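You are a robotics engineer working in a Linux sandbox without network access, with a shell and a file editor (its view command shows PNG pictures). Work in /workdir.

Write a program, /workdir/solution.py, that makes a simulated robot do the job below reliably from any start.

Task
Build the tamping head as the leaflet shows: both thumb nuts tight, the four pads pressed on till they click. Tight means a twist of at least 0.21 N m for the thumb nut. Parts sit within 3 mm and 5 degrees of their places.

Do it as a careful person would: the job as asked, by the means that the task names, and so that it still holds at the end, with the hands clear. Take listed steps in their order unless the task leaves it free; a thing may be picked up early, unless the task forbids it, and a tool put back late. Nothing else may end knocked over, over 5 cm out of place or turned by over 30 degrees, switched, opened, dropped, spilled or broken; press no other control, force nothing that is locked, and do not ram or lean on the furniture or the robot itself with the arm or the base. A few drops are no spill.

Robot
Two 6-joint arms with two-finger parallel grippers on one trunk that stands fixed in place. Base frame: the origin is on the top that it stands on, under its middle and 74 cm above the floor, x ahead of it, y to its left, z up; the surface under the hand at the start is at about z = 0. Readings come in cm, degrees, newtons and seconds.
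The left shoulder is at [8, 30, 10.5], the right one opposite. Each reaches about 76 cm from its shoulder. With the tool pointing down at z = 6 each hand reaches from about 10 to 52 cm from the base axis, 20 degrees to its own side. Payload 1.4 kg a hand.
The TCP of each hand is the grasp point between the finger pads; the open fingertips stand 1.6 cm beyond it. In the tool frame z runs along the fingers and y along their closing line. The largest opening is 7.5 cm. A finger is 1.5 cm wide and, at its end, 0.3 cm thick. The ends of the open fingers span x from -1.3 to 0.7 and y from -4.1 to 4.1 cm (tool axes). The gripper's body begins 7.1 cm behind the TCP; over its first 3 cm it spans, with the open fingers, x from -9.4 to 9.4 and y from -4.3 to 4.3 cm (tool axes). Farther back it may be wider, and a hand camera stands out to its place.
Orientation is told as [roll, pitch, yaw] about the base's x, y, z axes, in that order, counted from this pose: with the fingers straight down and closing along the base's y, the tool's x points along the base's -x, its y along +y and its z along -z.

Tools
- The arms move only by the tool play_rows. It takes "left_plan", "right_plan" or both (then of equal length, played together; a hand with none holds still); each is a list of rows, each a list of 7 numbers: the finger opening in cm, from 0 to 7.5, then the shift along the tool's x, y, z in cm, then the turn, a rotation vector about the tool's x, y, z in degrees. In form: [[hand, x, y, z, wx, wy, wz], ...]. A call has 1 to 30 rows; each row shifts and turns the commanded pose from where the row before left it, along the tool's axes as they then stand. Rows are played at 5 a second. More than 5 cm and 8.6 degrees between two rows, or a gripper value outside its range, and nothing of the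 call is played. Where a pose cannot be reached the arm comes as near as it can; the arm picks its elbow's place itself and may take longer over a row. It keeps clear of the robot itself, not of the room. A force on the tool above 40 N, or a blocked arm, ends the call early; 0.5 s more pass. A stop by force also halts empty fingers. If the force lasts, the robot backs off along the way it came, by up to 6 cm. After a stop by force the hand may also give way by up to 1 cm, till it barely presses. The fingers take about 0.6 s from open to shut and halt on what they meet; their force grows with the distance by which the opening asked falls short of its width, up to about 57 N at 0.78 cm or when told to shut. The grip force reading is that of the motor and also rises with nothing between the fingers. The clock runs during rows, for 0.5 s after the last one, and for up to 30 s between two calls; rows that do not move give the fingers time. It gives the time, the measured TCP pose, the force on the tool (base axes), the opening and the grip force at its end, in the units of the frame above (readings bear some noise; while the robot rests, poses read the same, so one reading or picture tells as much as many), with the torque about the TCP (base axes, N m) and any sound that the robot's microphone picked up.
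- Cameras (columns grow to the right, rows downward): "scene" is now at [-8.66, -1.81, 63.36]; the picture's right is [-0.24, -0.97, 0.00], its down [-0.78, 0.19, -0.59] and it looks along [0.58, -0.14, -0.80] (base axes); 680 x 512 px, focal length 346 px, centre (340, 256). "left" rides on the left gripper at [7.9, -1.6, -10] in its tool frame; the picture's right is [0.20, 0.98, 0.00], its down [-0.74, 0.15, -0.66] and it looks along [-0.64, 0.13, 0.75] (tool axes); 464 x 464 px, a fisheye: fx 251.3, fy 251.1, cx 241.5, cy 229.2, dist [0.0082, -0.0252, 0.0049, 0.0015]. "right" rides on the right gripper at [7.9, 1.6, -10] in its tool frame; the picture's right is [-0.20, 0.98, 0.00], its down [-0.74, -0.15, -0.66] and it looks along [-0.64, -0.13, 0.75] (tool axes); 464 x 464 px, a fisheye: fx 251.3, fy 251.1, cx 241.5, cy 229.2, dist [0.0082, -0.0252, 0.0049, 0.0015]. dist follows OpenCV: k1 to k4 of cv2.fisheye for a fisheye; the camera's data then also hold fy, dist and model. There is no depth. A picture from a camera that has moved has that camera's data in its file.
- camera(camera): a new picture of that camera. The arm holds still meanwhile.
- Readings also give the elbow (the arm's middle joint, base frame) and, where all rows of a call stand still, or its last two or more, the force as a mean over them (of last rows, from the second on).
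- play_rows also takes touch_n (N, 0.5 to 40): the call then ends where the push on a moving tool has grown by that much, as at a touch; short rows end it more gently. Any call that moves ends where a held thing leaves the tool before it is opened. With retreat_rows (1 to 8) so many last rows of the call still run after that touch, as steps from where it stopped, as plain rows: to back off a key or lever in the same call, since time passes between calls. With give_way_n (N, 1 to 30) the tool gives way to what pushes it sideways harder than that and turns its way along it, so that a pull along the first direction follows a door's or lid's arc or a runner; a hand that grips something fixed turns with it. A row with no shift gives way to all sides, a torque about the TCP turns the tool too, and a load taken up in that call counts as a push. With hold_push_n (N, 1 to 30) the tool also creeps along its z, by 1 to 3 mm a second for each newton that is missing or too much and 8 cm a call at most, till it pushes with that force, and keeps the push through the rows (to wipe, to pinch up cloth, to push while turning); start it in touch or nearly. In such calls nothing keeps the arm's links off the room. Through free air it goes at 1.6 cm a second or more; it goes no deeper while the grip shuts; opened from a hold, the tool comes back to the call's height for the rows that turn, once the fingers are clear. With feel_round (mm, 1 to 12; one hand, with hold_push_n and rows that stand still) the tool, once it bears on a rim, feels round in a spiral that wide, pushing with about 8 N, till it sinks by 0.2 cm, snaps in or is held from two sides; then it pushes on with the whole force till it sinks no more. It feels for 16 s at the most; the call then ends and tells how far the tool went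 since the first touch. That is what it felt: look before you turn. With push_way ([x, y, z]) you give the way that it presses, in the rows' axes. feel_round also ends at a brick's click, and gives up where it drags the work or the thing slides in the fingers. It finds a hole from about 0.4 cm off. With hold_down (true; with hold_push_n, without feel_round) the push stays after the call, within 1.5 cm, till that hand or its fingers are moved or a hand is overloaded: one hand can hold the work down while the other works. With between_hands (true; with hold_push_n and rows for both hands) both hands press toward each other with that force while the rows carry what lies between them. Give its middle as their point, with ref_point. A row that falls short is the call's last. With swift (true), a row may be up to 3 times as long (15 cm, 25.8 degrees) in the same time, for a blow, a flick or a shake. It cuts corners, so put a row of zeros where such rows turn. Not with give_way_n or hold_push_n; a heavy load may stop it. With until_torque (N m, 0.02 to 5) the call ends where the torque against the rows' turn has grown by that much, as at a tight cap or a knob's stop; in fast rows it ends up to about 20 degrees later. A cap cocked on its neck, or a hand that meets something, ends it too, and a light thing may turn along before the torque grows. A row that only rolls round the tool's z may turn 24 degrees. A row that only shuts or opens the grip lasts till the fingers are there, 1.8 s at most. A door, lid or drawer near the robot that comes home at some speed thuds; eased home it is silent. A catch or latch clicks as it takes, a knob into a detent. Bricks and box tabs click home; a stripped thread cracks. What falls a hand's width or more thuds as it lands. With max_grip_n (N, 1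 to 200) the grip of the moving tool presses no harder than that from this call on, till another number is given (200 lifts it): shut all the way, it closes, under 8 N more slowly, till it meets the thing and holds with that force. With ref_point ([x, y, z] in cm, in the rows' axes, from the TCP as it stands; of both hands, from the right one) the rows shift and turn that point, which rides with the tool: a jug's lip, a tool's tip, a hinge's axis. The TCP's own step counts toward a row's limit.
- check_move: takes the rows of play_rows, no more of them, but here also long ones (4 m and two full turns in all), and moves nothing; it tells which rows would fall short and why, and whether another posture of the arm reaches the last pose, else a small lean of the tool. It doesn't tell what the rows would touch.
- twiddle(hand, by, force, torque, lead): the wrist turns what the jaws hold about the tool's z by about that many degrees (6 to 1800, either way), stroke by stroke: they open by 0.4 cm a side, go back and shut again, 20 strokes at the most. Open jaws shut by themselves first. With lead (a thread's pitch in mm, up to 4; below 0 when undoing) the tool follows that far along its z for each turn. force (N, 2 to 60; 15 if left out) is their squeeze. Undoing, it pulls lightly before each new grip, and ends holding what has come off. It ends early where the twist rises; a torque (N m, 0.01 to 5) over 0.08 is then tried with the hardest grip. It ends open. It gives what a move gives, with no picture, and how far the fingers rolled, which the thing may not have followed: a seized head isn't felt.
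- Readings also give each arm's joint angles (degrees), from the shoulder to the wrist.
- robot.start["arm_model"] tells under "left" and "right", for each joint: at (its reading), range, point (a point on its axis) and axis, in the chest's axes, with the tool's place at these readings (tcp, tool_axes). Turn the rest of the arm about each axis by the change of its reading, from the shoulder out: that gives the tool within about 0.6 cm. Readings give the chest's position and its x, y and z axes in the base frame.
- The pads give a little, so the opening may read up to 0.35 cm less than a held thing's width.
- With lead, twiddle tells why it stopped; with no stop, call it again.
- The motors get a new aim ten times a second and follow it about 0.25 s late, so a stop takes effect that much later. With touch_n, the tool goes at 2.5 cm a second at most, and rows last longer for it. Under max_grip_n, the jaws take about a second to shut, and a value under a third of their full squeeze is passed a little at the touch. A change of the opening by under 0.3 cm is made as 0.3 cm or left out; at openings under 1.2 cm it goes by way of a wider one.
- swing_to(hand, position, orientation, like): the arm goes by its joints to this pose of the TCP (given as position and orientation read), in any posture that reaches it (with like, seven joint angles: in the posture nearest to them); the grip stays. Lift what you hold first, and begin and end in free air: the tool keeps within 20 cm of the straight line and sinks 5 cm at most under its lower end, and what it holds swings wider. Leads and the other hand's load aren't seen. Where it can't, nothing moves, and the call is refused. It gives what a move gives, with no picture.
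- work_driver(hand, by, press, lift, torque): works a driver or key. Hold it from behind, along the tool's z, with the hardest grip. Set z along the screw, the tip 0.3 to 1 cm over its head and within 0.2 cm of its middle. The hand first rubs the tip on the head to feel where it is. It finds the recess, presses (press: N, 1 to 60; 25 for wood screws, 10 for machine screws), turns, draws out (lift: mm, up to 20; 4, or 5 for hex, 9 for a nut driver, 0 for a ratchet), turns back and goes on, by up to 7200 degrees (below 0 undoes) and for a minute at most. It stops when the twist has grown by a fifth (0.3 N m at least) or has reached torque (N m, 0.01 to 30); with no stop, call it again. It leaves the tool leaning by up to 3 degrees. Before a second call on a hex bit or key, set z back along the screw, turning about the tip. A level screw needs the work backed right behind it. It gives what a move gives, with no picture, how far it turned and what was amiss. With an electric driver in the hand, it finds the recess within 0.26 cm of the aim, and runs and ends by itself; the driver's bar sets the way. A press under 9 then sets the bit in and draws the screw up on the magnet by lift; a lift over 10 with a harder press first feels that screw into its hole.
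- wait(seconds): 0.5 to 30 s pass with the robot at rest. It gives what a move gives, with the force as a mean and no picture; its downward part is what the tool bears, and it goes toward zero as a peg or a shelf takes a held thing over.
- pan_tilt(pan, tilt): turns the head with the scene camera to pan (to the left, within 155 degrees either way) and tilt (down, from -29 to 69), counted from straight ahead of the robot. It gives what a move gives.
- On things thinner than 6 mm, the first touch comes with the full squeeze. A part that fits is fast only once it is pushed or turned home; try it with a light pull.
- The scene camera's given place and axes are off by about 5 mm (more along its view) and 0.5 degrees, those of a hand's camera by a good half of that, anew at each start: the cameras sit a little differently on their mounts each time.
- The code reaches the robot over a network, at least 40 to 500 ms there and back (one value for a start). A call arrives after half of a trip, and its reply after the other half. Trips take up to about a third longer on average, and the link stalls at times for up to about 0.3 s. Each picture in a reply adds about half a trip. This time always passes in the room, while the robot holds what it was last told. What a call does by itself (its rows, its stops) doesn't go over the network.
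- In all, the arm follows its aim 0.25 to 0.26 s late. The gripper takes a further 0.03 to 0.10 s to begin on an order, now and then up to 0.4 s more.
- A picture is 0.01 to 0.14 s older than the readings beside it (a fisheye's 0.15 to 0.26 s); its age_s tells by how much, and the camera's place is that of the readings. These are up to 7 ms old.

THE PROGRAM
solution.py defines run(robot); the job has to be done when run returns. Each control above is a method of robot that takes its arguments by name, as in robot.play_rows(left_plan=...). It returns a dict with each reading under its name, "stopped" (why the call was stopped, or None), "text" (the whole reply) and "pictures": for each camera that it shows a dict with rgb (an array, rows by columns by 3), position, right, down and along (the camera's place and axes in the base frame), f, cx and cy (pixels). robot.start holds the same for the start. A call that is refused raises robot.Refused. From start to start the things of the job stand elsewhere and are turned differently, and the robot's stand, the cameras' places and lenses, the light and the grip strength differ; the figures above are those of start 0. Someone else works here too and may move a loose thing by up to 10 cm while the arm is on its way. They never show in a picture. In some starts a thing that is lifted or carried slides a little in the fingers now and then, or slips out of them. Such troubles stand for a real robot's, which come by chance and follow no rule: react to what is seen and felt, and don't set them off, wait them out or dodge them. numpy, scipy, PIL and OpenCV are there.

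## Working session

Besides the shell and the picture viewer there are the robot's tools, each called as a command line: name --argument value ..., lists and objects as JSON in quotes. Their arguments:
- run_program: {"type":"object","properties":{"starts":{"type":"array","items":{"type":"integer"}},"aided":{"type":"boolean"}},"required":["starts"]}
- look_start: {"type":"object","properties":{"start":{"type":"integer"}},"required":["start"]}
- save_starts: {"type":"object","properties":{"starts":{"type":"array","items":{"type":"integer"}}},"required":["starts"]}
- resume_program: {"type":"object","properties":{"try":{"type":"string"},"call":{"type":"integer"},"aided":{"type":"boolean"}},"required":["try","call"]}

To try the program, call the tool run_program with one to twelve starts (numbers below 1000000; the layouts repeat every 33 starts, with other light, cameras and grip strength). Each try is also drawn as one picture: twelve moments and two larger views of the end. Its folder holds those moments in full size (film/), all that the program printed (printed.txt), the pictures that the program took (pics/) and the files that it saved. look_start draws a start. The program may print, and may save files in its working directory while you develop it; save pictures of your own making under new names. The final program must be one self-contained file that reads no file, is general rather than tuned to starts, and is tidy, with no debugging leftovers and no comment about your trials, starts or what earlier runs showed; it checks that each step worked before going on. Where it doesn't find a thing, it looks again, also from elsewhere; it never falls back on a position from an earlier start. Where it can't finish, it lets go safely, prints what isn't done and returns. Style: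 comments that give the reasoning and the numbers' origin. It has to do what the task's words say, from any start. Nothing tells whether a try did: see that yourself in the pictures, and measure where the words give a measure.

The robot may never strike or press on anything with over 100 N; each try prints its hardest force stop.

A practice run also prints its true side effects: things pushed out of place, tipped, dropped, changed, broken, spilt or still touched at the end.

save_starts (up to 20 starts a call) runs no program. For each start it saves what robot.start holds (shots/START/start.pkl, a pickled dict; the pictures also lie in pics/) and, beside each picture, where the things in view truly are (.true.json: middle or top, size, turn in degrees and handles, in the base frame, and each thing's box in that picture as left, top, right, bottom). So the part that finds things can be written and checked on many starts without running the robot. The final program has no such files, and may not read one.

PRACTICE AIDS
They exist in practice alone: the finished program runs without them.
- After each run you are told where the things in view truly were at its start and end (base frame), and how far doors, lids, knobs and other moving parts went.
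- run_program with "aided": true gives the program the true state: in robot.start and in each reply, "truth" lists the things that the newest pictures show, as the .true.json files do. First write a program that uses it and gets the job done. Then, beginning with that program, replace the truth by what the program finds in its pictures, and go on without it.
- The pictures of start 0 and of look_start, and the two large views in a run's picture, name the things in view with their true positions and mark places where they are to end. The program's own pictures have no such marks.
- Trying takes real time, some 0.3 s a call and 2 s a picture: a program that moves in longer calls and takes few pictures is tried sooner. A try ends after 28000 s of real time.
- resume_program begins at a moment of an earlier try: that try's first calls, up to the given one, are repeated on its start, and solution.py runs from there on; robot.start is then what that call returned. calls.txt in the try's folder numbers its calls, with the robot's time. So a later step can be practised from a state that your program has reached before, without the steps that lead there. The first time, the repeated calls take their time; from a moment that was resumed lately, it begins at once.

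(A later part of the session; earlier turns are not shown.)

View /workdir/runs/050_start220/film.png

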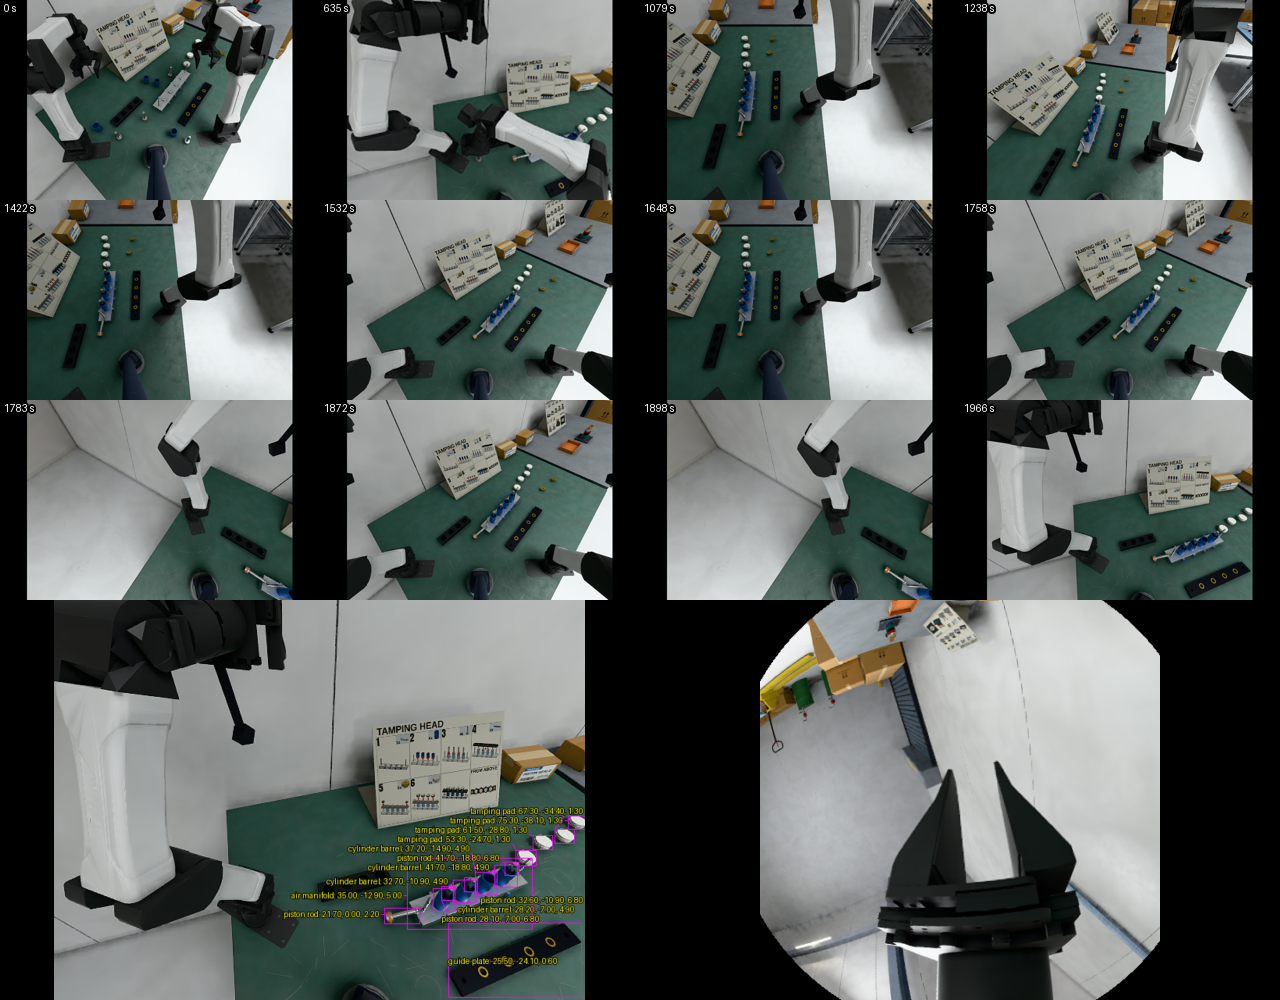

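View /workdir/runs/050_start221/film.png

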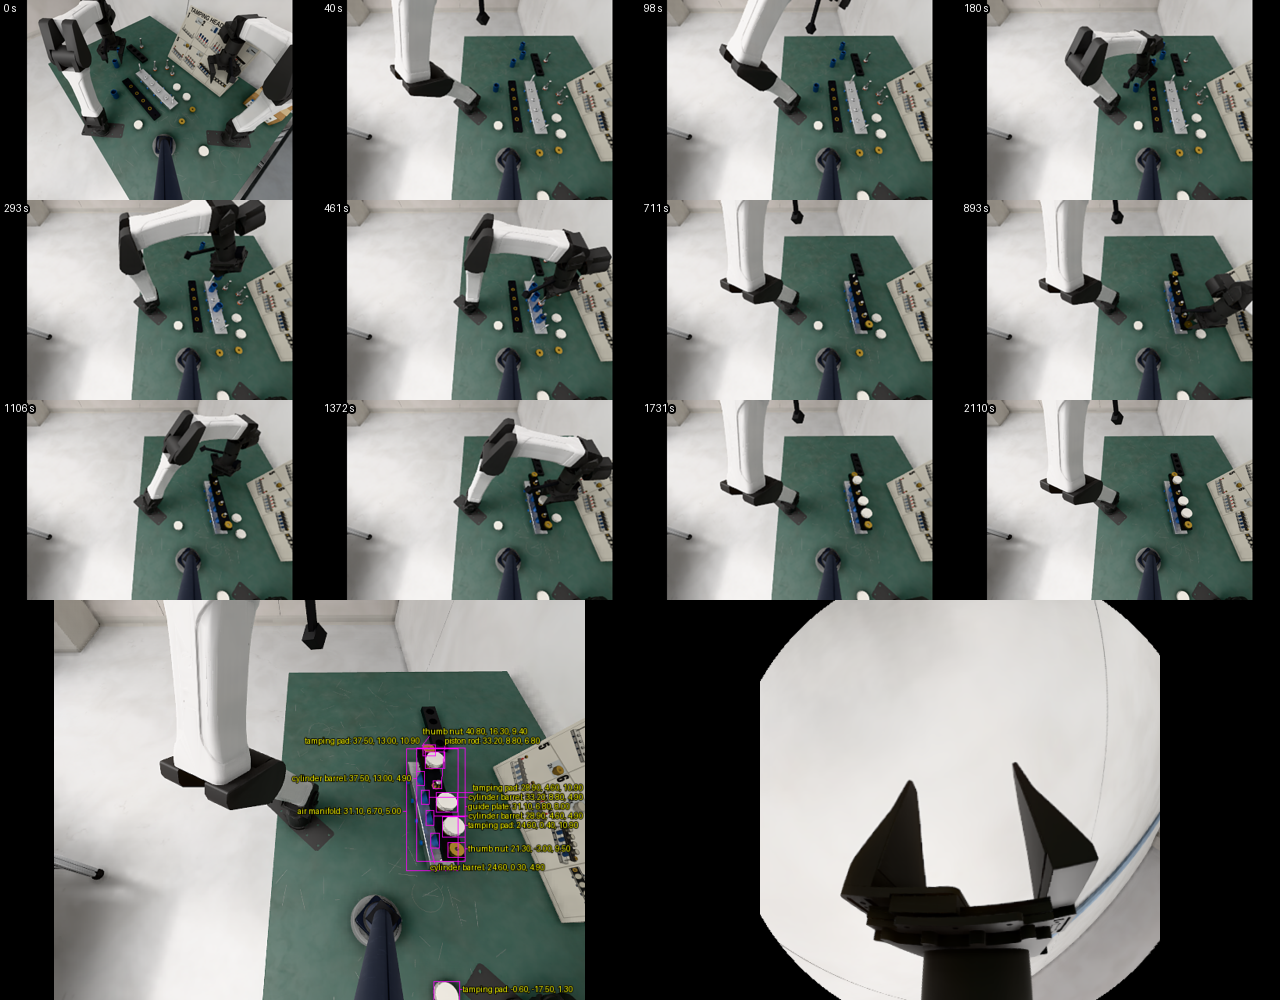

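```bash
cd /workdir && cat src/7_plan.py; sed -n 1,205p src/8b_handling.py
```

```text
# ---------------------------------------------------------------------------- planning

# The camera mast stands on a round foot at the origin and leans back to the head; these are the
# sizes by which the robot keeps clear of it. Each arm has a base plate.
MAST = [Solid(drum(5.3, 0, 6.2, -0.15)), Solid(box((-2.9, 2.9), (-2.1, 2.1), (0, 10.3))),
        Solid(np.vstack([drum(2.05, 9, 10, -0.1), drum(2.05, 51, 52, -14.8)]))]
ROBOT = MAST + [Solid(drum(9, 50, 72, -15))] + [Solid(box((3, 10.6), (19.4 * s, 40.6 * s), (0, 0.6))) for s in (1, -1)]
TUCKED = np.array([0, -60, 122, 76, 90, 0.0])  # the hand drawn in over its shoulder
STOWED = np.array([0, -25, 55, 70, 90, 0.0])  # the hand as high as the head, so that it hides nothing of the mat
RAISED = np.array([0, -12, 78, 70, 90, 0.0])  # the hand about 30 cm ahead of its shoulder and as high
ROOMY = 4.0  # cm; more clearance than this is not told apart
LEANS = np.array([*range(-170, 51, 10), 55, 60, 64, 67, *range(70, 181, 10)])  # of the hand from a part's axis


def clearance(balls, solids, floor=0.0):
    """For each posture, the least gap from its balls to the solids and to a floor."""
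    centres, radii = balls
    gaps = np.minimum(centres[..., 2] - radii - floor, ROOMY)
    radii = np.broadcast_to(radii, centres.shape[:-1])
    lowest, highest = centres - radii[..., None] - ROOMY, centres + radii[..., None] + ROOMY
    least, most = lowest.reshape(-1, 3).min(0), highest.reshape(-1, 3).max(0)
    for solid in solids:
        low, high = solid.corners.min(0), solid.corners.max(0)
        if (most > low).all() and (least < high).all():
            near = ((highest > low) & (lowest < high)).all(-1)
            gaps[near] = np.minimum(gaps[near], solid.distance(centres[near]) - radii[near])
    return gaps.min(-1)


def room(arm, joints, balls, solids, floor, opening=WIDE_OPEN):
    """The clearance of an arm, also that of its hand and load from its own foot and upper arm."""
    centres, radii = balls
    gaps = clearance(balls, solids, floor)
    shoulder, elbow = np.moveaxis(arm.linkage.hinges(joints)[0][..., None, 1:3, :], -2, 0)
    for start, end, radius in (arm.stated.points[0] * (1, 1, 0), shoulder, 5.5), (shoulder, elbow, 4.5):
        span, offsets = end - start, centres[..., :-ARM_BALLS, :] - start
        share = np.clip((offsets * span).sum(-1) / (span * span).sum(-1), 0, 1)
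        gaps = np.minimum(gaps, (length(offsets - share[..., None] * span) - radius - radii[:-ARM_BALLS]).min(-1))
    # The robot judges its distance from the mast by the command, which may lead the joints by 0.5 cm.
    close = clearance(balls, MAST, -9) < ROOMY
    if close.any():
        reading = joints[close] - arm.error(joints[close])
        commanded = clearance(arm.balls(reading + arm.trail(reading, 0), opening, stated=True), MAST, -9) - 0.5
        gaps = np.array(gaps)
        gaps[close] = np.minimum(gaps[close], np.where(commanded < ROOMY - 1, commanded, ROOMY))
    return gaps


def foot(arm):
    return Solid(drum(6.0, 0, 16) + arm.stated.points[0] * (1, 1, 0))


def arm_solids(arm, joints):
    """An arm in a posture, as an obstacle for the other one."""
    centres, radii = arm.balls(joints, WIDE_OPEN, arm.held)
    corners = centres[:, None] + radii[:, None, None] * np.vstack([np.eye(3), -np.eye(3)]) * 1.2
    upper = np.vstack([corners[-ARM_BALLS:-6].reshape(-1, 3), foot(arm).corners[12:]])
    return [Solid(piece.reshape(-1, 3)) for piece in (corners[:-ARM_BALLS], corners[-7:], upper)] + [foot(arm)]


def spins(kind):
    """The turns about the upright that leave a part as it is."""
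    return pose(turns(Z, np.arange(0, 360, kind.symmetry or 10)))


def grips(kind, tilt=0):
    """Tool poses in a part's frame, by lean and by yaw. The hand may lean about the line along
    which its fingers close: their faces stay upright, and it reaches farther and higher.
    A steep lean brings the camera down among the things on the mat, unless the part is taken near its top."""
    leans = np.radians(LEANS)
    heights = np.minimum(4.2 + 8.4 * np.sin(leans) - 11.8 * np.cos(leans), kind.top - 0.25)
    heights = np.where((abs(LEANS) <= 70) & (heights > kind.grip), heights, kind.grip)
    places = np.outer(heights, Z)
    if kind is BARREL and not tilt:  # at the steepest lean that the camera allows, the fingers' ends add some reach
        places[LEANS == 67] -= 0.6 * X
    frame = kind.resting(tilt, 0, np.zeros(3))
    pinches = frame @ spins(kind) @ pose(turns(Y, -LEANS) @ DOWN, places)[:, None]
    pinches[..., 2, 3] = np.maximum(pinches[..., 2, 3], 1.05)  # the fingertips then end 0.2 cm over the mat
    return inv(frame) @ pinches @ shift(*-PINCH)


def effort(arm, tools, lift, opening, solids, guided=True, lenient=False, mat=0.0):
    """How awkward each tool pose is, along with the one a lift above it; infinite where it won't do.
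    The fingers have to close level and point downward. A guided part has to move straight up and down.
    A plan keeps a reserve for how a part will lie in the hand; the move itself is judged leniently."""
    costs = np.full(tools.shape[:-2], np.inf)
    level = (abs(tools[..., 2, 1]) < 0.1) & (tools[..., 2, 2] < -0.2)
    tools = tools[level]
    lifted = arm.linkage.solve(shift(z=lift) @ tools) if guided else arm.linkage.above(tools, lift)
    joints = np.stack([arm.linkage.solve(tools), lifted])
    leeway = arm.linkage.leeway(joints - arm.errors[:6]).min(0)
    gaps = np.full(leeway.shape, -np.inf)
    reached = leeway > (1.5 if lenient else 5 if guided else 3)
    if reached.any():
        balls = arm.balls(joints[:, reached], opening)
        floor = mat + np.where(balls[1] < 1.5, -1.2, -0.3)  # the fingertips may come down to the mat
        gaps[reached] = room(arm, joints[:, reached], balls, solids, floor, opening).min(0)
    cost = (np.maximum(16 - leeway, 0) / 8) ** 2 + (np.maximum(1.3 - gaps, 0) / 0.5) ** 2
    cost += (joints[0, :, 5] / 150) ** 2 + ((joints[0, :, 4] - 90) / 60) ** 2
    cost += (np.maximum(joints[0, :, 0] - 65, 0) / 12) ** 2  # across its chest the robot may balk
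    costs[level] = np.where(gaps > (-0.2 if lenient else 0.15), cost, np.inf)
    return costs


def grasping(arm, part, solids):
    """By lean and yaw, the effort of a grasp of a part. Far out, an arm may take the mat to be 0.5 cm off level."""
    mat = carry(part.frame, part.kind.corners)[:, 2].min()
    return effort(arm, part.frame @ grips(part.kind, part.tilt), LIFT, narrow(part.kind), solids, False, mat=mat)


def off_axis(cameras, points):
    """For each camera pose, how many degrees off its axis the outermost of some points lies."""
    return np.degrees(np.arccos(unit(carry(inv(cameras), points))[..., 2])).max(-1)


def overlook(arm, tool, solids):
    """A posture about straight above a tool pose, with the hand and its load over all loose parts, and
    with the mat under that pose well within the picture."""
    changes = box(range(-44, 1, 2), range(-15, 31, 5), range(-25, 46, 5))
    joints = arm.linkage.solve(tool) + np.insert(changes, [0, 3, 3], 0, 1)
    balls, tools = arm.balls(joints, WIDE_OPEN, arm.held), arm.linkage.place(joints)
    cost = length(tools[:, :3, 3] - tool[:3, 3] - 8 * Z) + length(to_step(inv(tool) @ tools)[:, 3:]) / 8
    cost += np.maximum(off_axis(tools @ arm.mount, [tool[:3, 3] * (1, 1, 0)]) - 33, 0) / 2
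    cost += 4 * np.maximum(2.5 - room(arm, joints, balls, solids, 7.5), 0)
    return joints[np.argmin(cost + 9 * np.maximum(4 - arm.linkage.leeway(joints), 0))]


def route(arm, goal, solids):
    """Postures that lead to a goal posture with room to spare, and high over the parts on a long way."""
    start = arm.joints

    def lifted(joints):
        return [joints] + [joints + (hub - joints) * share * (PITCH if share < 1 else [0, 1, 1, 1, 1, 1])
                           for hub in (RAISED, TUCKED) for share in (0.25, 0.5, 0.75, 1)]

    def duration(stops):
        return abs(np.diff(stops, axis=0) * (1.5, 1.5, 1, 0.7, 0.5, 0.4)).max(1).sum()

    def judge(stops):
        """By how much a way is roomier than wanted, whether it will do at a pinch, and its postures."""
        path = np.vstack([np.linspace(a, b, int(duration([a, b]) / 3) + 2)[1:] for a, b in zip(stops, stops[1:])
                          if duration([a, b]) > 0] or [goal[None]])
        postures = np.vstack([start, path])
        centres, radii = arm.balls(postures, arm.opening, arm.held)
        gaps = room(arm, postures, (centres, radii), solids, -3, arm.opening)
        heights = (centres[..., 2] - radii).min(1)
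        # Near its ends the way may be as tight and as low as they are.
        ways = [length(centres[:, 0] - centres[end, 0]) for end in (0, -1)]
        wanted = np.minimum.reduce([gaps[0] + 0.25 * ways[0], gaps[-1] + 0.25 * ways[1], 0 * gaps + 3.2])
        high = np.minimum.reduce([heights[0] + 0.4 * ways[0] - 1.5, heights[-1] + 0.4 * ways[1] - 1.5, 0 * gaps + 11])
        least = np.minimum.reduce([gaps[0] + 0.06 * ways[0], gaps[-1] + 0.06 * ways[1], 0 * gaps + 1.2]) - 0.2
        will_do = (gaps > least).all() and heights.min() > min(*heights[[0, -1]], 3) - 0.3
        return will_do, min((gaps - wanted).min() + 0.2, (heights - high).min()), path

    best, draws = (False, -np.inf), np.random.default_rng(0)
    tries = [np.array([start, up, down, goal]) for up in lifted(start) for down in lifted(goal)]
    for stops in sorted(tries, key=duration):
        best = max(best, (*judge(stops), stops), key=lambda entry: entry[:2])
        if best[0] and best[1] >= 0:
            return best[2]
    # A tight corner: the best way so far gets a further stop near each end, and its stops are shifted at random.
    stops = np.insert(best[3], [1, 3], 0.7 * best[3][[0, 3]] + 0.3 * best[3][[1, 2]], 0)
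    best = (*best[:3], stops)
    low, high = arm.linkage.low + (5, 15, 20, 5, 30, 6), arm.linkage.high - (5, 5, 25, 5, 30, 6)
    for number in range(400):
        stops = best[3].copy()
        stops[draws.integers(1, 5)] += draws.normal(0, (1, 1, 1.5, 1.5, 1.5, 2)) * draws.choice([1.5, 4, 10])
        stops[1:-1] = np.clip(stops[1:-1], low, high)
        best = max(best, (*judge(stops), stops), key=lambda entry: entry[:2])
        if best[0] and (best[1] >= 0 or number > 100):
            return best[2]
    raise Trouble(f'there is no clear way for the {arm.side} arm')


def lookouts(arm, points, solids, count, distances):
    """Postures, unlike each other, from which the hand's camera sees all the points, with ample room."""
    draws = np.random.default_rng(0).uniform(-1, 1, (6000, 6))
    joints = (0, 25, 70, 55, 90, 0) + draws * (25, 50, 55, 28, 35, 105)
    joints[:, 0] += arm.linkage.swivel_to(points.mean(0))
    cameras = arm.linkage.place(joints) @ arm.mount
    off, away = off_axis(cameras, points), length(cameras[:, :3, 3] - points.mean(0))
    steep = (cameras[:, 2, 3] - points[:, 2].mean()) / away
    cost = np.maximum(off - 38, 0) / 3 + abs(away - np.clip(away, *distances)) / 4 + np.maximum(0.6 - steep, 0) * 12
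    order = [i for i in np.argsort(cost)[:600] if off[i] < 50]
    if not order:
        return []
    gaps = room(arm, joints[order], arm.balls(joints[order], WIDE_OPEN), solids, 8)
    order = np.array(order, int)[(gaps >= ROOMY) & (arm.linkage.leeway(joints[order]) > 4)]
    if not len(order):
        return []
    joints, cost = joints[order], cost[order]
    chosen = [np.argmin(cost + off[order] / 20)]
    while len(chosen) < min(count, len(joints)):
        apart = length((joints[:, None] - joints[chosen]) * (1, 1.5, 1.5, 1.5, 1.2, 0.6)).min(1)
        chosen.append(np.argmax(apart - 20 * cost))
    return joints[chosen]


# ---------------------------------------------------------------------------- handling a part

SOCKET = 1.0  # how deep a pad sits on its rod
# How high over its seat a part first meets what it goes onto.
ENTRY = {BARREL: SPIGOT_TOP - DECK, ROD: BARREL_TOP - SPIGOT_TOP, PLATE: ROD_TOP - BARREL_TOP,
         NUT: STUD_TOP - PLATE_TOP, PAD: SOCKET}
HOVER = 1.6  # cm over the entry at which a part arrives; a long move ends within 1 cm
LIFT = 3.5  # cm over a grasp at which the open fingertips are clear of the part
GRIP = 50  # N
ASKEW = 0.3  # cm of slant, or 2 degrees, from which the plate binds on the rods; at 6 degrees it wedges on a stud
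SHOVE = 4.0  # cm; a thing that is not part of the job may end up to 5 cm out of its place
RELAY = 5.0  # the effort that setting a part down and taking it anew counts for
# The camera sees a seat best when the hand leans by 10 degrees.
LEAN_COST = np.where((LEANS < -30) | (LEANS > 40), np.inf, ((LEANS - 10) / 20) ** 2)


def wide(kind):
    return min(kind.width + 2.6, WIDE_OPEN)


def narrow(kind):
    return kind.width + 1.5


def likeliest(misses):
    """Where to try next, given the offsets that did not go in. The pictures are good to some 0.15 cm,
    and the tightest fit, that of the plate, takes 0.13 cm."""
    steps = np.arange(-0.6, 0.61, 0.03)
    offsets = box(steps, steps, [0])
    chance = np.exp(-0.5 * (length(offsets) / 0.16) ** 2)
    for miss in misses:
        chance *= 1 - 0.9 * np.exp(-(length(offsets - miss) / 0.15) ** 4)
    return offsets[cv2.GaussianBlur(chance.reshape(len(steps), -1), (0, 0), 2.5).argmax()]


class Handling(Bench):
    """Takes parts, carries them and puts them down."""

    def __init__(self, robot):
        super().__init__(robot)
        self.setbacks = []  # arm, lean and place of each try that failed
        self.attempt = None  # the same for the try that is under way
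        self.latitude = SHOVE  # how far the piston holder may still be moved

    # ---- choosing

    def wariness(self, arm, place):
        """By lean, what failed tries at a place add to the effort."""
        return sum((1.0 + 4 * (np.arange(len(LEANS)) == lean) for who, lean, where in self.setbacks
                    if who is arm and length(where - place) < 2.5), np.zeros(len(LEANS)))

    def picking(self, arm, part):
        """By lean and yaw, the effort of taking a part off the mat or putting it there."""
        tools, solids = part.frame @ grips(part.kind, part.tilt), self.fixtures(arm, part)
        costs = grasping(arm, part, solids)
        will_do = costs < np.inf
        eyes = (tools[will_do] @ arm.mount)[:, :3, 3] + LIFT * Z
        costs[will_do] += 6 * hidden(solids, carry(part.frame, part.kind.grip * Z), eyes, 0.6)
        return costs + self.wariness(arm, part.place)[:, None]

    def placing(self, arm, kind, seat):
        """By lean, the effort of putting a part on a seat. It may lie a few degrees off in the hand."""
        frame = arm.manifold @ seat
        costs = effort(arm, frame @ grips(kind), ENTRY[kind] + HOVER, narrow(kind), self.fixtures(arm))
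        return costs.min(1) + LEAN_COST + self.wariness(arm, frame[:3, 3])

    def spots(self, kind, count, tilt=0):
        """Free places for a part. What lies between the robot, the manifold and the parts is surely bench."""
        arm = self.arms[0]
        corners = np.vstack([solid.corners for solid in ROBOT[-2:] + MAST[:1] + self.work_solids(arm)] + self.stood)
        bench = Solid(np.vstack([corners * (1, 1, 0) + z * Z for z in (-9, 9)]))
        places = box(range(8, 50, 2), range(-40, 41, 2), [0])
        yaws = np.arange(0, 360 if tilt else max(kind.symmetry, 1), 15)
        frames = kind.resting(tilt, yaws, places[:, None]).reshape(-1, 4, 4)
        balls = carry(frames, kind.balls[:, :3]), kind.balls[:, 3]
        gaps = clearance(balls, self.fixtures(arm) + [foot(arm)], -9)
        frames = frames[(gaps > min(3.5, 0.8 * gaps.max())) & (bench.distance(balls[0]).max(1) < 3)]
        return [Thing(kind, frame) for frame in np.random.default_rng(0).permutation(frames)[:count]]

    def cheapest(self, parts, targets):
        """The easiest move of one of the parts: its effort, the arm, the part, the lean and the target.
        Each target comes with an arm and that arm's efforts there, by lean."""
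        picks = {arm: np.array([self.picking(arm, part).min(1) for part in parts]) for arm in self.ready_arms()}
        fallen, moves = np.array([part.tilt > 0 for part in parts]), [(np.inf,)]
        for arm, there, target in targets if parts else []:
            costs = picks[arm] + there + 0.3 * (abs(arm.joints - STOWED)[1:].max() < 6)
            if not isinstance(target, Thing):
                costs[fallen] = np.inf  # only a part that has stood on the mat lies true enough in the hand for a seat
            part, lean = np.unravel_index(np.argmin(costs), costs.shape)
            moves.append((costs[part, lean], arm, parts[part], lean, target))
        return min(moves, key=lambda move: move[0])

    def relays(self, kind, tilt, targets):
        """Spots on the mat as targets; their efforts include that of going on from there to one of these."""
        relays = []
        for spot in self.spots(kind, 200 if tilt else 100, tilt):
            there = {arm: self.picking(arm, spot).min(1) for arm in self.ready_arms()}
            rest = min((there[arm] + costs).min() for arm, costs, _ in targets)
            relays += [(arm, costs + rest + RELAY, spot) for arm, costs in there.items()]
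        return relays

    def onward(self, kind, seats):
        """The easiest move to a seat, or else to a spot on the mat from which the part can go on with the other
        arm or another lean. So close to the mat the hand can turn a part over by little more than a right
        angle, so a fallen one may first have to be laid on its side, the way round that suits."""
        parts = self.parts(kind)
        targets = [(arm, self.placing(arm, kind, seat), seat) for arm in self.ready_arms() for seat in seats]
        move = self.cheapest(parts, targets)
        if move[0] <= RELAY + 1:
            return move
        relays = self.relays(kind, 0, targets)
        if relays and any(part.tilt for part in parts):
            relays += self.relays(kind, kind.tilts[1], relays)
        return self.cheapest(parts, targets + relays)

    def clearing(self, kind):
        """The easiest move that takes another part out of the way to one of this kind."""
        moves = [(np.inf,)]
        for arm, part in itertools.product(self.ready_arms(), self.parts(kind)):
            tools = (part.frame @ grips(kind, part.tilt)).reshape(-1, 4, 4)
            costs = grasping(arm, part, self.fixtures(arm, *self.loose))
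            others = [thing for thing in self.loose if thing is not part]
            if others and costs.min() < np.inf == self.picking(arm, part).min():
                balls = arm.balls(arm.linkage.solve(tools[np.argmin(costs)]), narrow(kind))
                nearest = min(others, key=lambda thing: clearance(balls, thing.solids(), -9))
                spots = [spot for spot in self.spots(nearest.kind, 60) if length(spot.place - part.place) > 22]
                moves.append(self.cheapest([nearest], [(mover, self.picking(mover, spot).min(1), spot)
                                                       for mover in self.ready_arms() for spot in spots]))
        return min(moves, key=lambda move: move[0])

    def shove(self, kind):
        """Slides the piston holder aside with the fingertips, if that clears the way to a part of this kind."""
        opening, pushes = 1.5, [(np.inf,)]
        leaning = pose(turns(Y, -LEANS) @ DOWN)[:, None] @ shift(*-PINCH)
        tips = (shift(0, -4.3, 1.1) @ spins(NUT) @ leaning).reshape(-1, 4, 4)  # beside the holder's middle
        holders = [thing for thing in self.furniture if thing.kind is HOLDER and self.latitude > 0.8]
        for holder, spin, arm, part in itertools.product(holders, spins(HOLDER), self.ready_arms(), self.parts(kind)):
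            frame, solids = holder.frame @ spin, self.fixtures(arm, holder)
            moved = Thing(HOLDER, frame @ shift(y=self.latitude))
            if clearance((carry(moved.frame, HOLDER.balls[:, :3]), HOLDER.balls[:, 3]), solids, -9) > 0.5:
                costs = (effort(arm, frame @ tips, LIFT, opening, solids + holder.solids(), False)
                         + effort(arm, moved.frame @ shift(y=1.2) @ tips, LIFT, opening, solids, False))
                then = grasping(arm, part, solids + moved.solids())
                pushes.append((costs.min() + then.min(), arm, holder, moved, frame @ tips[np.argmin(costs)]))
        cost, *push = min(pushes, key=lambda push: push[0])
        if cost == np.inf:
            return False
        arm, holder, moved, tool = push
        print('TEST shove %.1f' % cost, arm.side, holder.place, moved.place, to_step(tool), self.robot.n)  #DBG
        self.make_room(arm, arm.linkage.solve(tool))
        arm.opening = opening
        self.travel(arm, overlook(arm, tool, self.obstacles(arm)))
        was = holder.frame
        self.look_around(arm, holder.place)
        tool, moved.frame = (holder.frame @ inv(was) @ frame for frame in (tool, moved.frame))
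        self.travel(arm, arm.linkage.above(tool, LIFT))
        arm.settle(tool, PINCH, 1.0, 0.2)
        arm.lower(PINCH, carry(tool, PINCH)[2])
        gap = clearance(arm.balls(arm.joints, opening), holder.solids(), -9)
        place, holder.frame, holder.doubt = holder.place, moved.frame, 1.0
        distance, self.latitude = self.latitude, 0
        arm.glide(shift(*(distance + gap) * moved.frame[:3, 1]) @ arm.tool, 0.4, free=False)
        self.rise(arm, LIFT)
        self.visit(holder.place)
        self.latitude = distance - length((holder.place - place)[:2])
        print('TEST shoved', holder.place, gap, self.robot.n)  #DBG
        return True

    def plan(self, kind, seats):
        """The next move: an arm, a loose part, a lean, and a seat or a spot on the mat."""
        cost, *move = self.onward(kind, seats)
        if cost == np.inf:  # from the head, a far part may seem 2 cm off
            for part in self.parts(kind):
                self.visit(part.site)
            cost, *move = self.onward(kind, seats)
        if cost == np.inf:
            cost, *move = self.clearing(kind)
        if cost == np.inf and self.shove(kind):
            cost, *move = self.onward(kind, seats)
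        if cost == np.inf:
            self.mislaid = True
            raise Trouble(f'no arm can get a {kind.name} to its place')
        print('plan', move[1].kind.name, '%.1f' % cost, move[0].side, move[1].site[:2], move[1].tilt, LEANS[move[2]], (move[3].site[:2], move[3].tilt) if isinstance(move[3], Thing) else move[3][0, 3])  #DBG
        return move

    def easiest(self, arm, costs, tools):
        """Of tool poses with their efforts, the number of the best one that is not far to turn to."""
        if costs.min() == np.inf:
            raise Trouble(f'the {arm.side} hand cannot get there')
        return np.argmin(costs + np.nan_to_num(abs(arm.linkage.solve(tools)[:, 5] - arm.joints[5])) / 400)

    # ---- taking

    def track(self, arm, part, tool):
        """Looks at a part from above a tool pose, to see that it is still about there."""
        place, tilt = part.place, part.tilt
        self.travel(arm, overlook(arm, tool, self.obstacles(arm)))
        if part in self.look_around(arm, place):
            self.strike_off(part)
            raise Trouble(f'a {part.kind.name} is not where it was')
        if length(part.place - place) > 4 or part.tilt != tilt:
            raise Trouble(f'a {part.kind.name} rests otherwise than it seemed to')
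```

```bash
cd /workdir && cat src/5_arm.py; cat src/4_linkage.py
```

```text
# ---------------------------------------------------------------------------- moving an arm

# As measured on the joints, in degrees: how far friction lets each trail its command, how that
# grows with each N m of load, how far each N m makes it sag, and how far its link trails the
# motor through play in the gears.
BAND = np.array([0.3, 0.28, 0.3, 0.55, 0.55, 0.45])
BAND_GROWTH = 0.12
SAG = np.array([0, 0.035, 0.02, 0.55, 1.0, 0])
SLACK = np.array([0.17, 0.06, 0.03, 0.03, 0.09, 0.06])
STIFFNESS = np.radians([80, 80, 80, 10, 10, 10])  # N m for each degree of lag
USUAL_LOADS = np.array([0, 7, 4.5, 0, 0, 0])
WIDE_OPEN = 7.5

# What is unknown of an arm, with its spread: each joint's offset (degrees), its change with the
# joint's load (degrees for each N m), the step from the camera's stated mount to its true one,
# and the shift and tilt of the arm as a whole.
ARM_SPREAD = ([0.6, 0.7, 0.7, 2.6, 1.8, 2.8] + [0.01, 0.15, 0.25, 0.35, 0.4, 0.01]
              + [0.25, 0.25, 0.4, 0.35, 0.35, 0.35] + [0.15, 0.15, 0.2, 0.3, 0.4])


class Arm:
    """Joint angles are true ones, as far as known, unless they are called reading or command.
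    Those two go with the stated linkage."""

    def __init__(self, robot, side, errors):
        self.robot, self.side, self.errors = robot, side, errors
        self.stated = self.linkage = Linkage(robot.start, side)
        self.opening, self.held, self.command, self.clicked = WIDE_OPEN, None, None, False
        self.adrift = False  # whether the command still has to be set anew
        self.habit = np.zeros((2, 6))  # what this arm adds to the middle and to the width of each band
        self.read(robot.start)
        self.stated_mount = inv(self.stated.place(self.reading)) @ View(robot.start['pictures'][side]).frame

    def read(self, reply):
        self.reply = reply
        turn = Rotation.from_euler('xyz', reply[self.side + '_orientation'], degrees=True).as_matrix() @ DOWN
        told = np.array(reply[self.side + '_joint angles'])[self.linkage.moving]
        # The pose is read to finer steps than the joint angles.
        finer = self.stated.solve(pose(turn, reply[self.side + '_position']))
        self.reading = finer if abs(finer - told).max() < 1 else told
        self.gap = reply[self.side + '_finger_gap']
        self.clicked |= any(sound in str(reply.get('heard')) for sound in ('snap', 'click'))
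        if self.command is None or 'commanded pose is now the measured' in reply['text']:
            self.command = self.reading

    def footing(self, errors):
        """How the arm as a whole is moved from the stated one. At the start the TCP is read in its true
        place, so this takes back the shift that the joints' offsets cause there."""
        tcp = self.stated.tool[:3, 3]
        offset = np.radians(errors[:6]) @ self.stated.levers(self.stated.rest, tcp)
        return shift(*tcp - offset) @ to_pose(np.r_[errors[18:], 0]) @ shift(*-tcp)

    def burden(self, joints):
        """The torque of the held part on each joint; the motors do not know of it."""
        if self.held is None:
            return np.zeros(6)
        middle = self.linkage.place(joints) @ self.held.frame @ np.r_[self.held.kind.balls[:, :3].mean(0), 1]
        return -self.linkage.levers(joints, middle[..., :3])[..., 2] * self.held.kind.weight / 100

    def error(self, joints, errors=None):
        errors = self.errors if errors is None else errors
        return errors[..., :6] + errors[..., 6:12] * (self.linkage.loads(joints) + self.burden(joints) - USUAL_LOADS)

    @property
    def pull(self):
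        """For each joint, the way it was last pulled, from -1 to 1."""
        return np.clip((self.command - self.reading) / 0.15, -1, 1)

    @property
    def joints(self):
        return self.reading + self.error(self.reading) - SLACK * self.pull

    @property
    def tool(self):
        return self.linkage.place(self.joints)

    @property
    def mount(self):
        return self.stated_mount @ to_pose(self.errors[12:18])

    def trail(self, joints, way):
        """How far each joint trails its command while it turns that way. For way 0 it is the middle
        of the band in which friction holds the joint."""
        loads, burden = self.linkage.loads(joints), self.burden(joints)
        width = BAND + BAND_GROWTH * abs(loads + burden) + self.habit[1]
        return way * width - SAG * loads - burden / STIFFNESS + self.habit[0]

    def balls(self, joints, opening, held=None, stated=False):
        """Arm, hand and load as balls: centres for each posture, and radii."""
        linkage = self.stated if stated else self.linkage
        hand = hand_balls(opening, self.mount[:3, 3])
        if held is not None:
            hand = np.vstack([hand, np.c_[carry(held.frame, held.kind.balls[:, :3]), held.kind.balls[:, 3]]])
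        centres, radii = arm_balls(linkage, joints)
        return np.concatenate([carry(linkage.place(joints), hand[:, :3]), centres], -2), np.r_[hand[:, 3], radii]

    def anchor(self):
        """Rows count from the commanded pose, which no reading tells and which drifts; a swing sets it."""
        command = np.clip(self.reading + self.trail(self.reading, 0), *self.linkage.limits)
        tool = self.stated.place(command)
        orientation = Rotation.from_matrix(tool[:3, :3] @ DOWN).as_euler('xyz', degrees=True)
        try:
            reply = self.robot.swing_to(hand=self.side, position=tool[:3, 3].tolist(), orientation=orientation.tolist())
        except self.robot.Refused:  # as when the arm is close to the robot itself
            self.adrift = True
            return
        self.command, self.adrift = command, False
        self.read(reply)

    def play(self, commands, **options):
        """Plays joint commands, one a row or split where that is too long. Tells whether all were played."""
        if np.isnan(commands).any():
            raise Trouble('a move is out of reach')
        if self.adrift:
            self.anchor()
        path = [self.command]
        for command in commands:
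            ends = np.array([path[-1], np.clip(command, *self.linkage.limits)])
            for count in itertools.count(1):
                tools = self.linkage.place(np.linspace(*ends, count + 1))
                steps = to_step(inv(tools[:-1]) @ tools[1:])
                if length(steps[:, :3]).max() < 4 and length(steps[:, 3:]).max() < 8.3:
                    break
            path.extend(np.linspace(*ends, count + 1)[1:])
        tools = self.linkage.place(np.array(path))
        rows = np.c_[np.full(len(path) - 1, self.opening), to_step(inv(tools[:-1]) @ tools[1:])]
        for first in range(0, len(rows), 30):
            try:
                reply = self.robot.play_rows(**{self.side + '_plan': rows[first:first + 30].tolist()}, **options)
            except self.robot.Refused as refusal:
                raise Trouble(f'a move was refused ({refusal})') from refusal
            self.command = path[min(first + 30, len(rows))]
            self.read(reply)
            if reply['stopped'] or 'out of reach' in reply['text']:
                self.anchor()  # a stop leaves the command some degrees off what is read
                return False
        return True

    def lead(self, path):
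        """Commands that lead each joint by what it trails. A joint that need not move is left be."""
        at, command, commands = self.joints, self.command, []
        way = np.zeros(6)
        for goal in path:
            moves = (abs(goal - at) > 0.12) | ((goal - at) * way > 0)
            way, at = np.where(moves, np.sign(goal - at), way), np.where(moves, goal, at)
            reading = goal - self.error(goal - self.errors[:6]) + way * SLACK
            command = np.where(moves, reading + self.trail(reading, way), command)
            commands.append(command)
        return commands

    def steady(self, commands, free=True, **options):
        """Plays commands and lets the arm come to rest. The robot takes up a small change of the
        command only along with a larger one, so the shoulder's is stirred within its friction.
        A free move, one that touches nothing, shows how far the joints trail."""
        before, last = self.reading, commands[-1]
        recent = last - [self.command, *commands][max(len(commands) - 3, 0)]
        down = recent[1] > 0 if abs(recent[1]) > 1 else last[1] > (before + self.trail(before, 0))[1]
        if len(commands) > 3 and recent[1]:
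            down = recent[1] > 0
        stirred = last - SHOULDER * (0.6 if down else -0.6)
        done = self.play([*commands, stirred, last, stirred, last], **options)
        if done and free:
            way = np.sign(recent) * ((self.reading - before) * np.sign(recent) > 0.15) * (abs(recent) > 0.05)
            surprise = np.clip(self.command - self.reading - self.trail(self.reading, way), -0.5, 0.5)
            self.habit = np.clip(self.habit + 0.25 * surprise * (abs(way), way), [[-0.6], [-0.2]], 0.6)
        return done

    def follow(self, path, **options):
        return self.steady(self.lead(path), **options)

    def line(self, goal, pace, start=None):
        """Postures along the straight line to a tool pose, pace cm (or twice as many degrees) apart."""
        start = self.tool if start is None else start
        step = to_step(inv(start) @ goal)
        count = int(max(length(step[:3]), length(step[3:]) / 2) / pace) + 1
        path = self.linkage.solve(np.array([start @ to_pose(step * (i + 1) / count) for i in range(count)]))
        if self.linkage.leeway(path - self.errors[:6]).min() < 0.5:
            raise Trouble('a straight move is out of reach')
        return path

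    def glide(self, goal, pace=1.0, **options):
        return self.follow(self.line(goal, pace), **options)

    def landing(self, goal, point, joints, span):
        """The turns of the shoulder and the wrist that take a point of the tool from where a posture
        has it to where the goal pose has it. With a span, the tool's yaw is brought right too."""
        tool = self.linkage.place(joints)
        spot = carry(tool, point)
        rates = np.radians(np.c_[self.linkage.levers(joints, spot), self.linkage.hinges(joints)[1][:, 2]]).T
        miss = np.r_[carry(goal, point) - spot, np.radians(to_step(goal @ inv(tool))[5])]
        free = [1, 3, 4, 5] if span else [1, 3, 4]
        change = np.zeros(6)
        change[free] = np.linalg.solve(rates[:len(free), free], miss[:len(free)])
        aside = rates[:, 3:] @ change[3:] * (1, 1, 1, span)
        return change, length(aside)

    def settle(self, goal, point, height, within=0.05, span=0.0):
        """Stops a height above a tool pose, so that lowering by the shoulder alone, with the other
        joints held by their friction, lands a point of the tool within so much of its place.
        The heavy joints move in jerks, so the wrist makes up for their small errors."""
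        posture = self.linkage.solve(goal)
        if self.linkage.leeway(posture - self.errors[:6]) < 1:
            raise Trouble('a place is out of reach')
        hover = self.linkage.swung_up(posture, carry(goal, point), height)
        if abs(hover - self.joints).max() > 2.5 and not self.glide(self.linkage.place(hover), 0.7):
            raise Trouble('the way to a place is barred')
        elbow = 1.2 if posture[2] > self.linkage.straight + 30 else 3.0  # it wanders when nearly straight
        for number in range(8):
            off = posture - self.joints
            coarse = np.where(abs(off) > (0.35, np.inf, elbow, np.inf, np.inf, np.inf if span else 1.5), off, 0)
            change, miss = self.landing(goal, point, self.joints + SHOULDER * off + coarse, span)
            sink = change[1] + hover[1] - self.joints[1]  # what the shoulder lacks of the hovering height
            change = coarse + np.where(abs(change) > 0.05, change, 0)
            change[1] = sink if abs(sink) > 0.55 else 0
            if miss < within and not change[:3].any():
                return
            if number > 2: print('  settle slow', number, '%.2f' % miss, self.robot.n)  #DBG
            if miss > 1.0 and number > 2:
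                raise Trouble('something holds the hand back')
            self.steady([self.nudged(change)] * 2)

    def nudged(self, change):
        """The command for a small change of the joints; it errs on the short side. Pitch joints that
        are to stay get the middle of their bands, where a jolt does not shift them."""
        way = np.sign(change)
        lag = np.maximum((self.command - self.reading) * way, self.trail(self.reading, 0.85 * way) * way)
        rest = np.where(PITCH, self.reading + self.trail(self.reading, 0), self.command)
        return np.where(way, self.reading + change + way * lag + SLACK * (way - self.pull), rest)

    def lower(self, point, z, **options):
        """Lowers (or raises) a point of the tool to a height by the shoulder alone."""
        spot = carry(self.tool, point)
        change = self.linkage.swung_up(self.joints, spot, z - spot[2]) - self.joints
        rest = self.nudged(np.zeros(6))
        start = np.where(SHOULDER, self.reading + self.trail(self.reading, np.sign(change)), rest)
        return self.steady([rest, *np.linspace(start, start + change, 2 + int(abs(z - spot[2]) / 0.3))], **options)

    def pressing(self):
        """By how many degrees the shoulder lags on its way down, beyond what friction explains."""
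        return (self.command - self.reading - self.trail(self.reading, 1))[1]

    def relax(self):
        """Takes the push off the joints without moving them."""
        self.play([self.reading + self.trail(self.reading, 0)] * 2)

    def set_opening(self, opening, **options):
        self.opening = opening
        self.play([self.nudged(np.zeros(6))] * (6 if opening == 0 else 2), **options)

    def bearing(self, point, force):
        """The command that makes the tool, as it stands, bear with a force on a point."""
        lag = self.linkage.levers(self.joints, point) @ force / 100 / STIFFNESS
        return self.reading + lag + self.trail(self.reading, np.clip(lag / 0.5, -1, 1))


# ---------------------------------------------------------------------------- the arm's build

SHOULDER = np.array([0, 1, 0, 0, 0, 0])
PITCH = np.array([0, 1, 1, 1, 0, 0])


class Linkage:
    """One arm's kinematics: a swivel, three parallel pitch joints, a sideways tilt and a roll.
    Every method takes one posture or an array of them."""

    def __init__(self, start, side):
        model = start['arm_model'][side]
        chest = pose(squared_up(start['chest axes']), start['chest position'])
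        self.moving = [i for i, (low, high) in enumerate(model['range']) if high > low]
        self.rest = np.array(model['at'])[self.moving]
        self.low, self.high = np.array(model['range'])[self.moving].T
        self.limits = self.low + 0.2, self.high - 0.2
        self.points = carry(chest, np.array(model['point'])[self.moving])
        self.axes = unit(np.array(model['axis'])[self.moving] @ chest[:3, :3].T)
        self.tool = chest @ pose(squared_up(model['tool_axes']), model['tcp'])
        self.straight = self.rest[2] - angle_about(self.axes[1], *np.diff(self.points[1:4], axis=0))  # the elbow
        # The axes of the last two joints meet in the wrist.
        self.wrist = self.points[5] + self.axes[5] * ((self.points[4] - self.points[5]) @ self.axes[5])

    def moved(self, frame):
        """The same arm, moved as a whole."""
        other = copy.copy(self)
        other.points, other.wrist = carry(frame, self.points), carry(frame, self.wrist)
        other.axes, other.tool = self.axes @ frame[:3, :3].T, frame @ self.tool
        return other

    def link(self, joint, angles):
        turn = turns(self.axes[joint], angles)
        return pose(turn, self.points[joint] - turn @ self.points[joint])

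    def links(self, joints):
        """How each link is moved from where the model has it."""
        angles = np.moveaxis(joints - self.rest, -1, 0)
        return list(itertools.accumulate((self.link(i, angles[i]) for i in range(6)), np.matmul))

    def place(self, joints):
        return self.links(joints)[-1] @ self.tool

    def hinges(self, joints):
        """A point on each joint's axis, and the axes."""
        links = np.stack(self.links(joints), -3)
        return rotated(links[..., :3, :3], self.points) + links[..., :3, 3], rotated(links[..., :3, :3], self.axes)

    def levers(self, joints, point):
        """The cm that a point riding with the tool moves for a radian of each joint."""
        points, axes = self.hinges(joints)
        return np.cross(axes, point[..., None, :] - points)

    def loads(self, joints):
        """The weight's torque on each joint (N m), taking some 10 N at the elbow, the wrist and the hand."""
        points, axes = self.hinges(joints)
        hand = (self.place(joints) @ shift(-3.5, 0, -8))[..., :3, 3]
        total = 0
        for last, weight, point in ((1, 11, points[..., 2, :]), (2, 9, points[..., 3, :]), (5, 11, hand)):
            sink = -np.cross(axes, point[..., None, :] - points)[..., 2] / 100
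            total = total + weight * sink * (np.arange(6) <= last)
        return total

    def swivel_to(self, point):
        """The first joint's angle that turns the arm towards a point."""
        return self.rest[0] + angle_about(self.axes[0], np.cross(self.axes[1], Z), point - self.points[0])

    def solve(self, tool):
        """The joint angles for a tool pose, with the elbow up; NaN where it is too far."""
        pitch, (shoulder, elbow, knuckle) = self.axes[1], self.points[1:4]
        moved = tool @ inv(self.tool)
        wrist = rotated(moved[..., :3, :3], self.wrist) + moved[..., :3, 3]
        swivel = self.swivel_to(wrist) - self.rest[0]
        moved = self.link(0, -swivel) @ moved
        wrist = rotated(moved[..., :3, :3], self.wrist) + moved[..., :3, 3]
        pointing = rotated(moved[..., :3, :3], self.axes[5])
        at_rest = angle_about(self.axes[4], pitch, self.axes[5])
        tilt = np.sign(at_rest) * np.degrees(np.arccos(np.clip(pointing @ pitch, -1, 1))) - at_rest
        total = angle_about(pitch, turns(self.axes[4], tilt) @ self.axes[5], pointing)
        reach = wrist + turns(pitch, total) @ (knuckle - self.wrist) - shoulder
        upper, fore = elbow - shoulder, knuckle - elbow
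        cosine = (length(reach) ** 2 - upper @ upper - fore @ fore) / (2 * length(upper) * length(fore))
        bend = np.degrees(np.arccos(np.where(abs(cosine) <= 1, cosine, np.nan))) - angle_about(pitch, upper, fore)
        lift = angle_about(pitch, upper + turns(pitch, bend) @ fore, reach)
        unrolled = turns(pitch, total) @ turns(self.axes[4], tilt)
        roll = angle_about(pointing, unrolled @ self.tool[:3, 0], moved[..., :3, :3] @ self.tool[:3, 0])
        joints = self.rest + np.stack([swivel, lift, bend, total - lift - bend, tilt, roll], -1)
        middle = (self.low + self.high) / 2
        return middle + wrap(joints - middle)

    def swung_up(self, joints, point, height):
        """A posture turned at the shoulder alone, so that a point riding with the tool rises by height."""
        return joints + SHOULDER * np.degrees(height / self.levers(joints, point)[..., 1, 2:])

    def above(self, tool, height):
        """The joint angles for the pose straight above a tool pose; at full stretch, swung up from it."""
        joints = self.solve(shift(z=height) @ tool)
        stretched = ~(joints[..., 2] > self.straight + 15)
        if stretched.any():
            joints[stretched] = self.swung_up(self.solve(tool[stretched]), tool[stretched][:, :3, 3], height)
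        return joints

    def leeway(self, joints):
        """Degrees to the nearest end of a joint's range. A straight elbow and a tool that points
        sideways are singular, so those ranges count as shorter."""
        low = np.maximum(self.low + (0, 0, 0, 0, 25, 0), np.where(np.arange(6) == 2, self.straight + 4, -np.inf))
        spare = np.minimum(joints - low, self.high - joints - (0, 0, 0, 0, 25, 0))
        return np.nan_to_num(spare.min(-1), nan=-90)


# A finger by its depth along the tool's z: its back edge (x) and its thickness. It is cranked
# and pointed; its front edge is straight.
FINGER = np.array([(1.65, -0.4, 0.3), (0.9, -0.9, 0.4), (0.1, -1.6, 0.6), (-0.9, -2.4, 0.9), (-1.9, -3.2, 1.2),
                   (-3.0, -4.0, 1.6), (-4.3, -5.2, 2.3), (-5.8, -6.5, 2.8)])
FINGER_FRONT = 0.7
PINCH = np.array([-0.1, 0.0, 0.9])  # the middle of the fingertips' faces
PALM = Solid(box((-9.4, 0.7), (-6, 6), (-20, -5.8)))


def finger_solids(opening):
    return [Solid([(x, side * (opening / 2 + y), z) for z, back, thick in rows
                   for x in (back, FINGER_FRONT) for y in (0, thick)])
            for side in (1, -1) for rows in (FINGER[:4] + np.outer([1, 0, 0, 0], (0.2, 0, 0)), FINGER[3:])]


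def hand_balls(opening, eye):
    """The hand as balls (x, y, z, radius) in the tool's frame. Each finger widens into its carriage."""
    rows = [*FINGER[:6], (-4.4, -6.4, 2.1), (-6.0, -9.0, 2.5), (-7.3, -9.7, 2.7)]
    fingers = [(x, side * (opening + thick) / 2, z, thick / 2 + 0.05) for z, back, thick in rows for side in (1, -1)
               for x in np.linspace(back + thick / 2, FINGER_FRONT - thick / 4, 2 + int(-back / max(thick, 0.8)))]
    rails = np.c_[box((-7.6, -5.1, -2.6, -0.1), (-2.5, 0, 2.5), [-8.8]), np.full(12, 2.0)]
    motor = [(-4.4, 0, z, 3.5) for z in (-12.0, -15.0, -17.5)]
    camera = [(*eye + (0.5, 0, -0.9), 1.6), (2.2, eye[1] / 3, -11.5, 1.0), (5.2, eye[1] * 2 / 3, -11.3, 1.0)]
    return np.vstack([fingers, rails, motor, camera])


# The upper arm, the forearm and the wrist as balls: after which joint, how far on to the next, radius.
LIMBS = [(1, 0.5, 5), (1, 0.75, 5), (1, 1, 6), (2, 0.25, 5), (2, 0.5, 4.5), (2, 0.75, 4.5), (2, 1, 4.5), (3, 1, 3.5)]
ARM_BALLS = len(LIMBS) + 1


def arm_balls(linkage, joints):
    """The limbs, and the motor that stands out from the wrist."""
    points, axes = linkage.hinges(joints)
    centres = [points[..., i, :] * (1 - share) + points[..., i + 1, :] * share for i, share, _ in LIMBS]
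    outward = np.sign((linkage.points[4] - linkage.wrist) @ linkage.axes[4])
    centres.append(points[..., 4, :] + 2.3 * outward * axes[..., 4, :])
    return np.stack(centres, -2), np.r_[np.array(LIMBS)[:, 2], 3.7]
```

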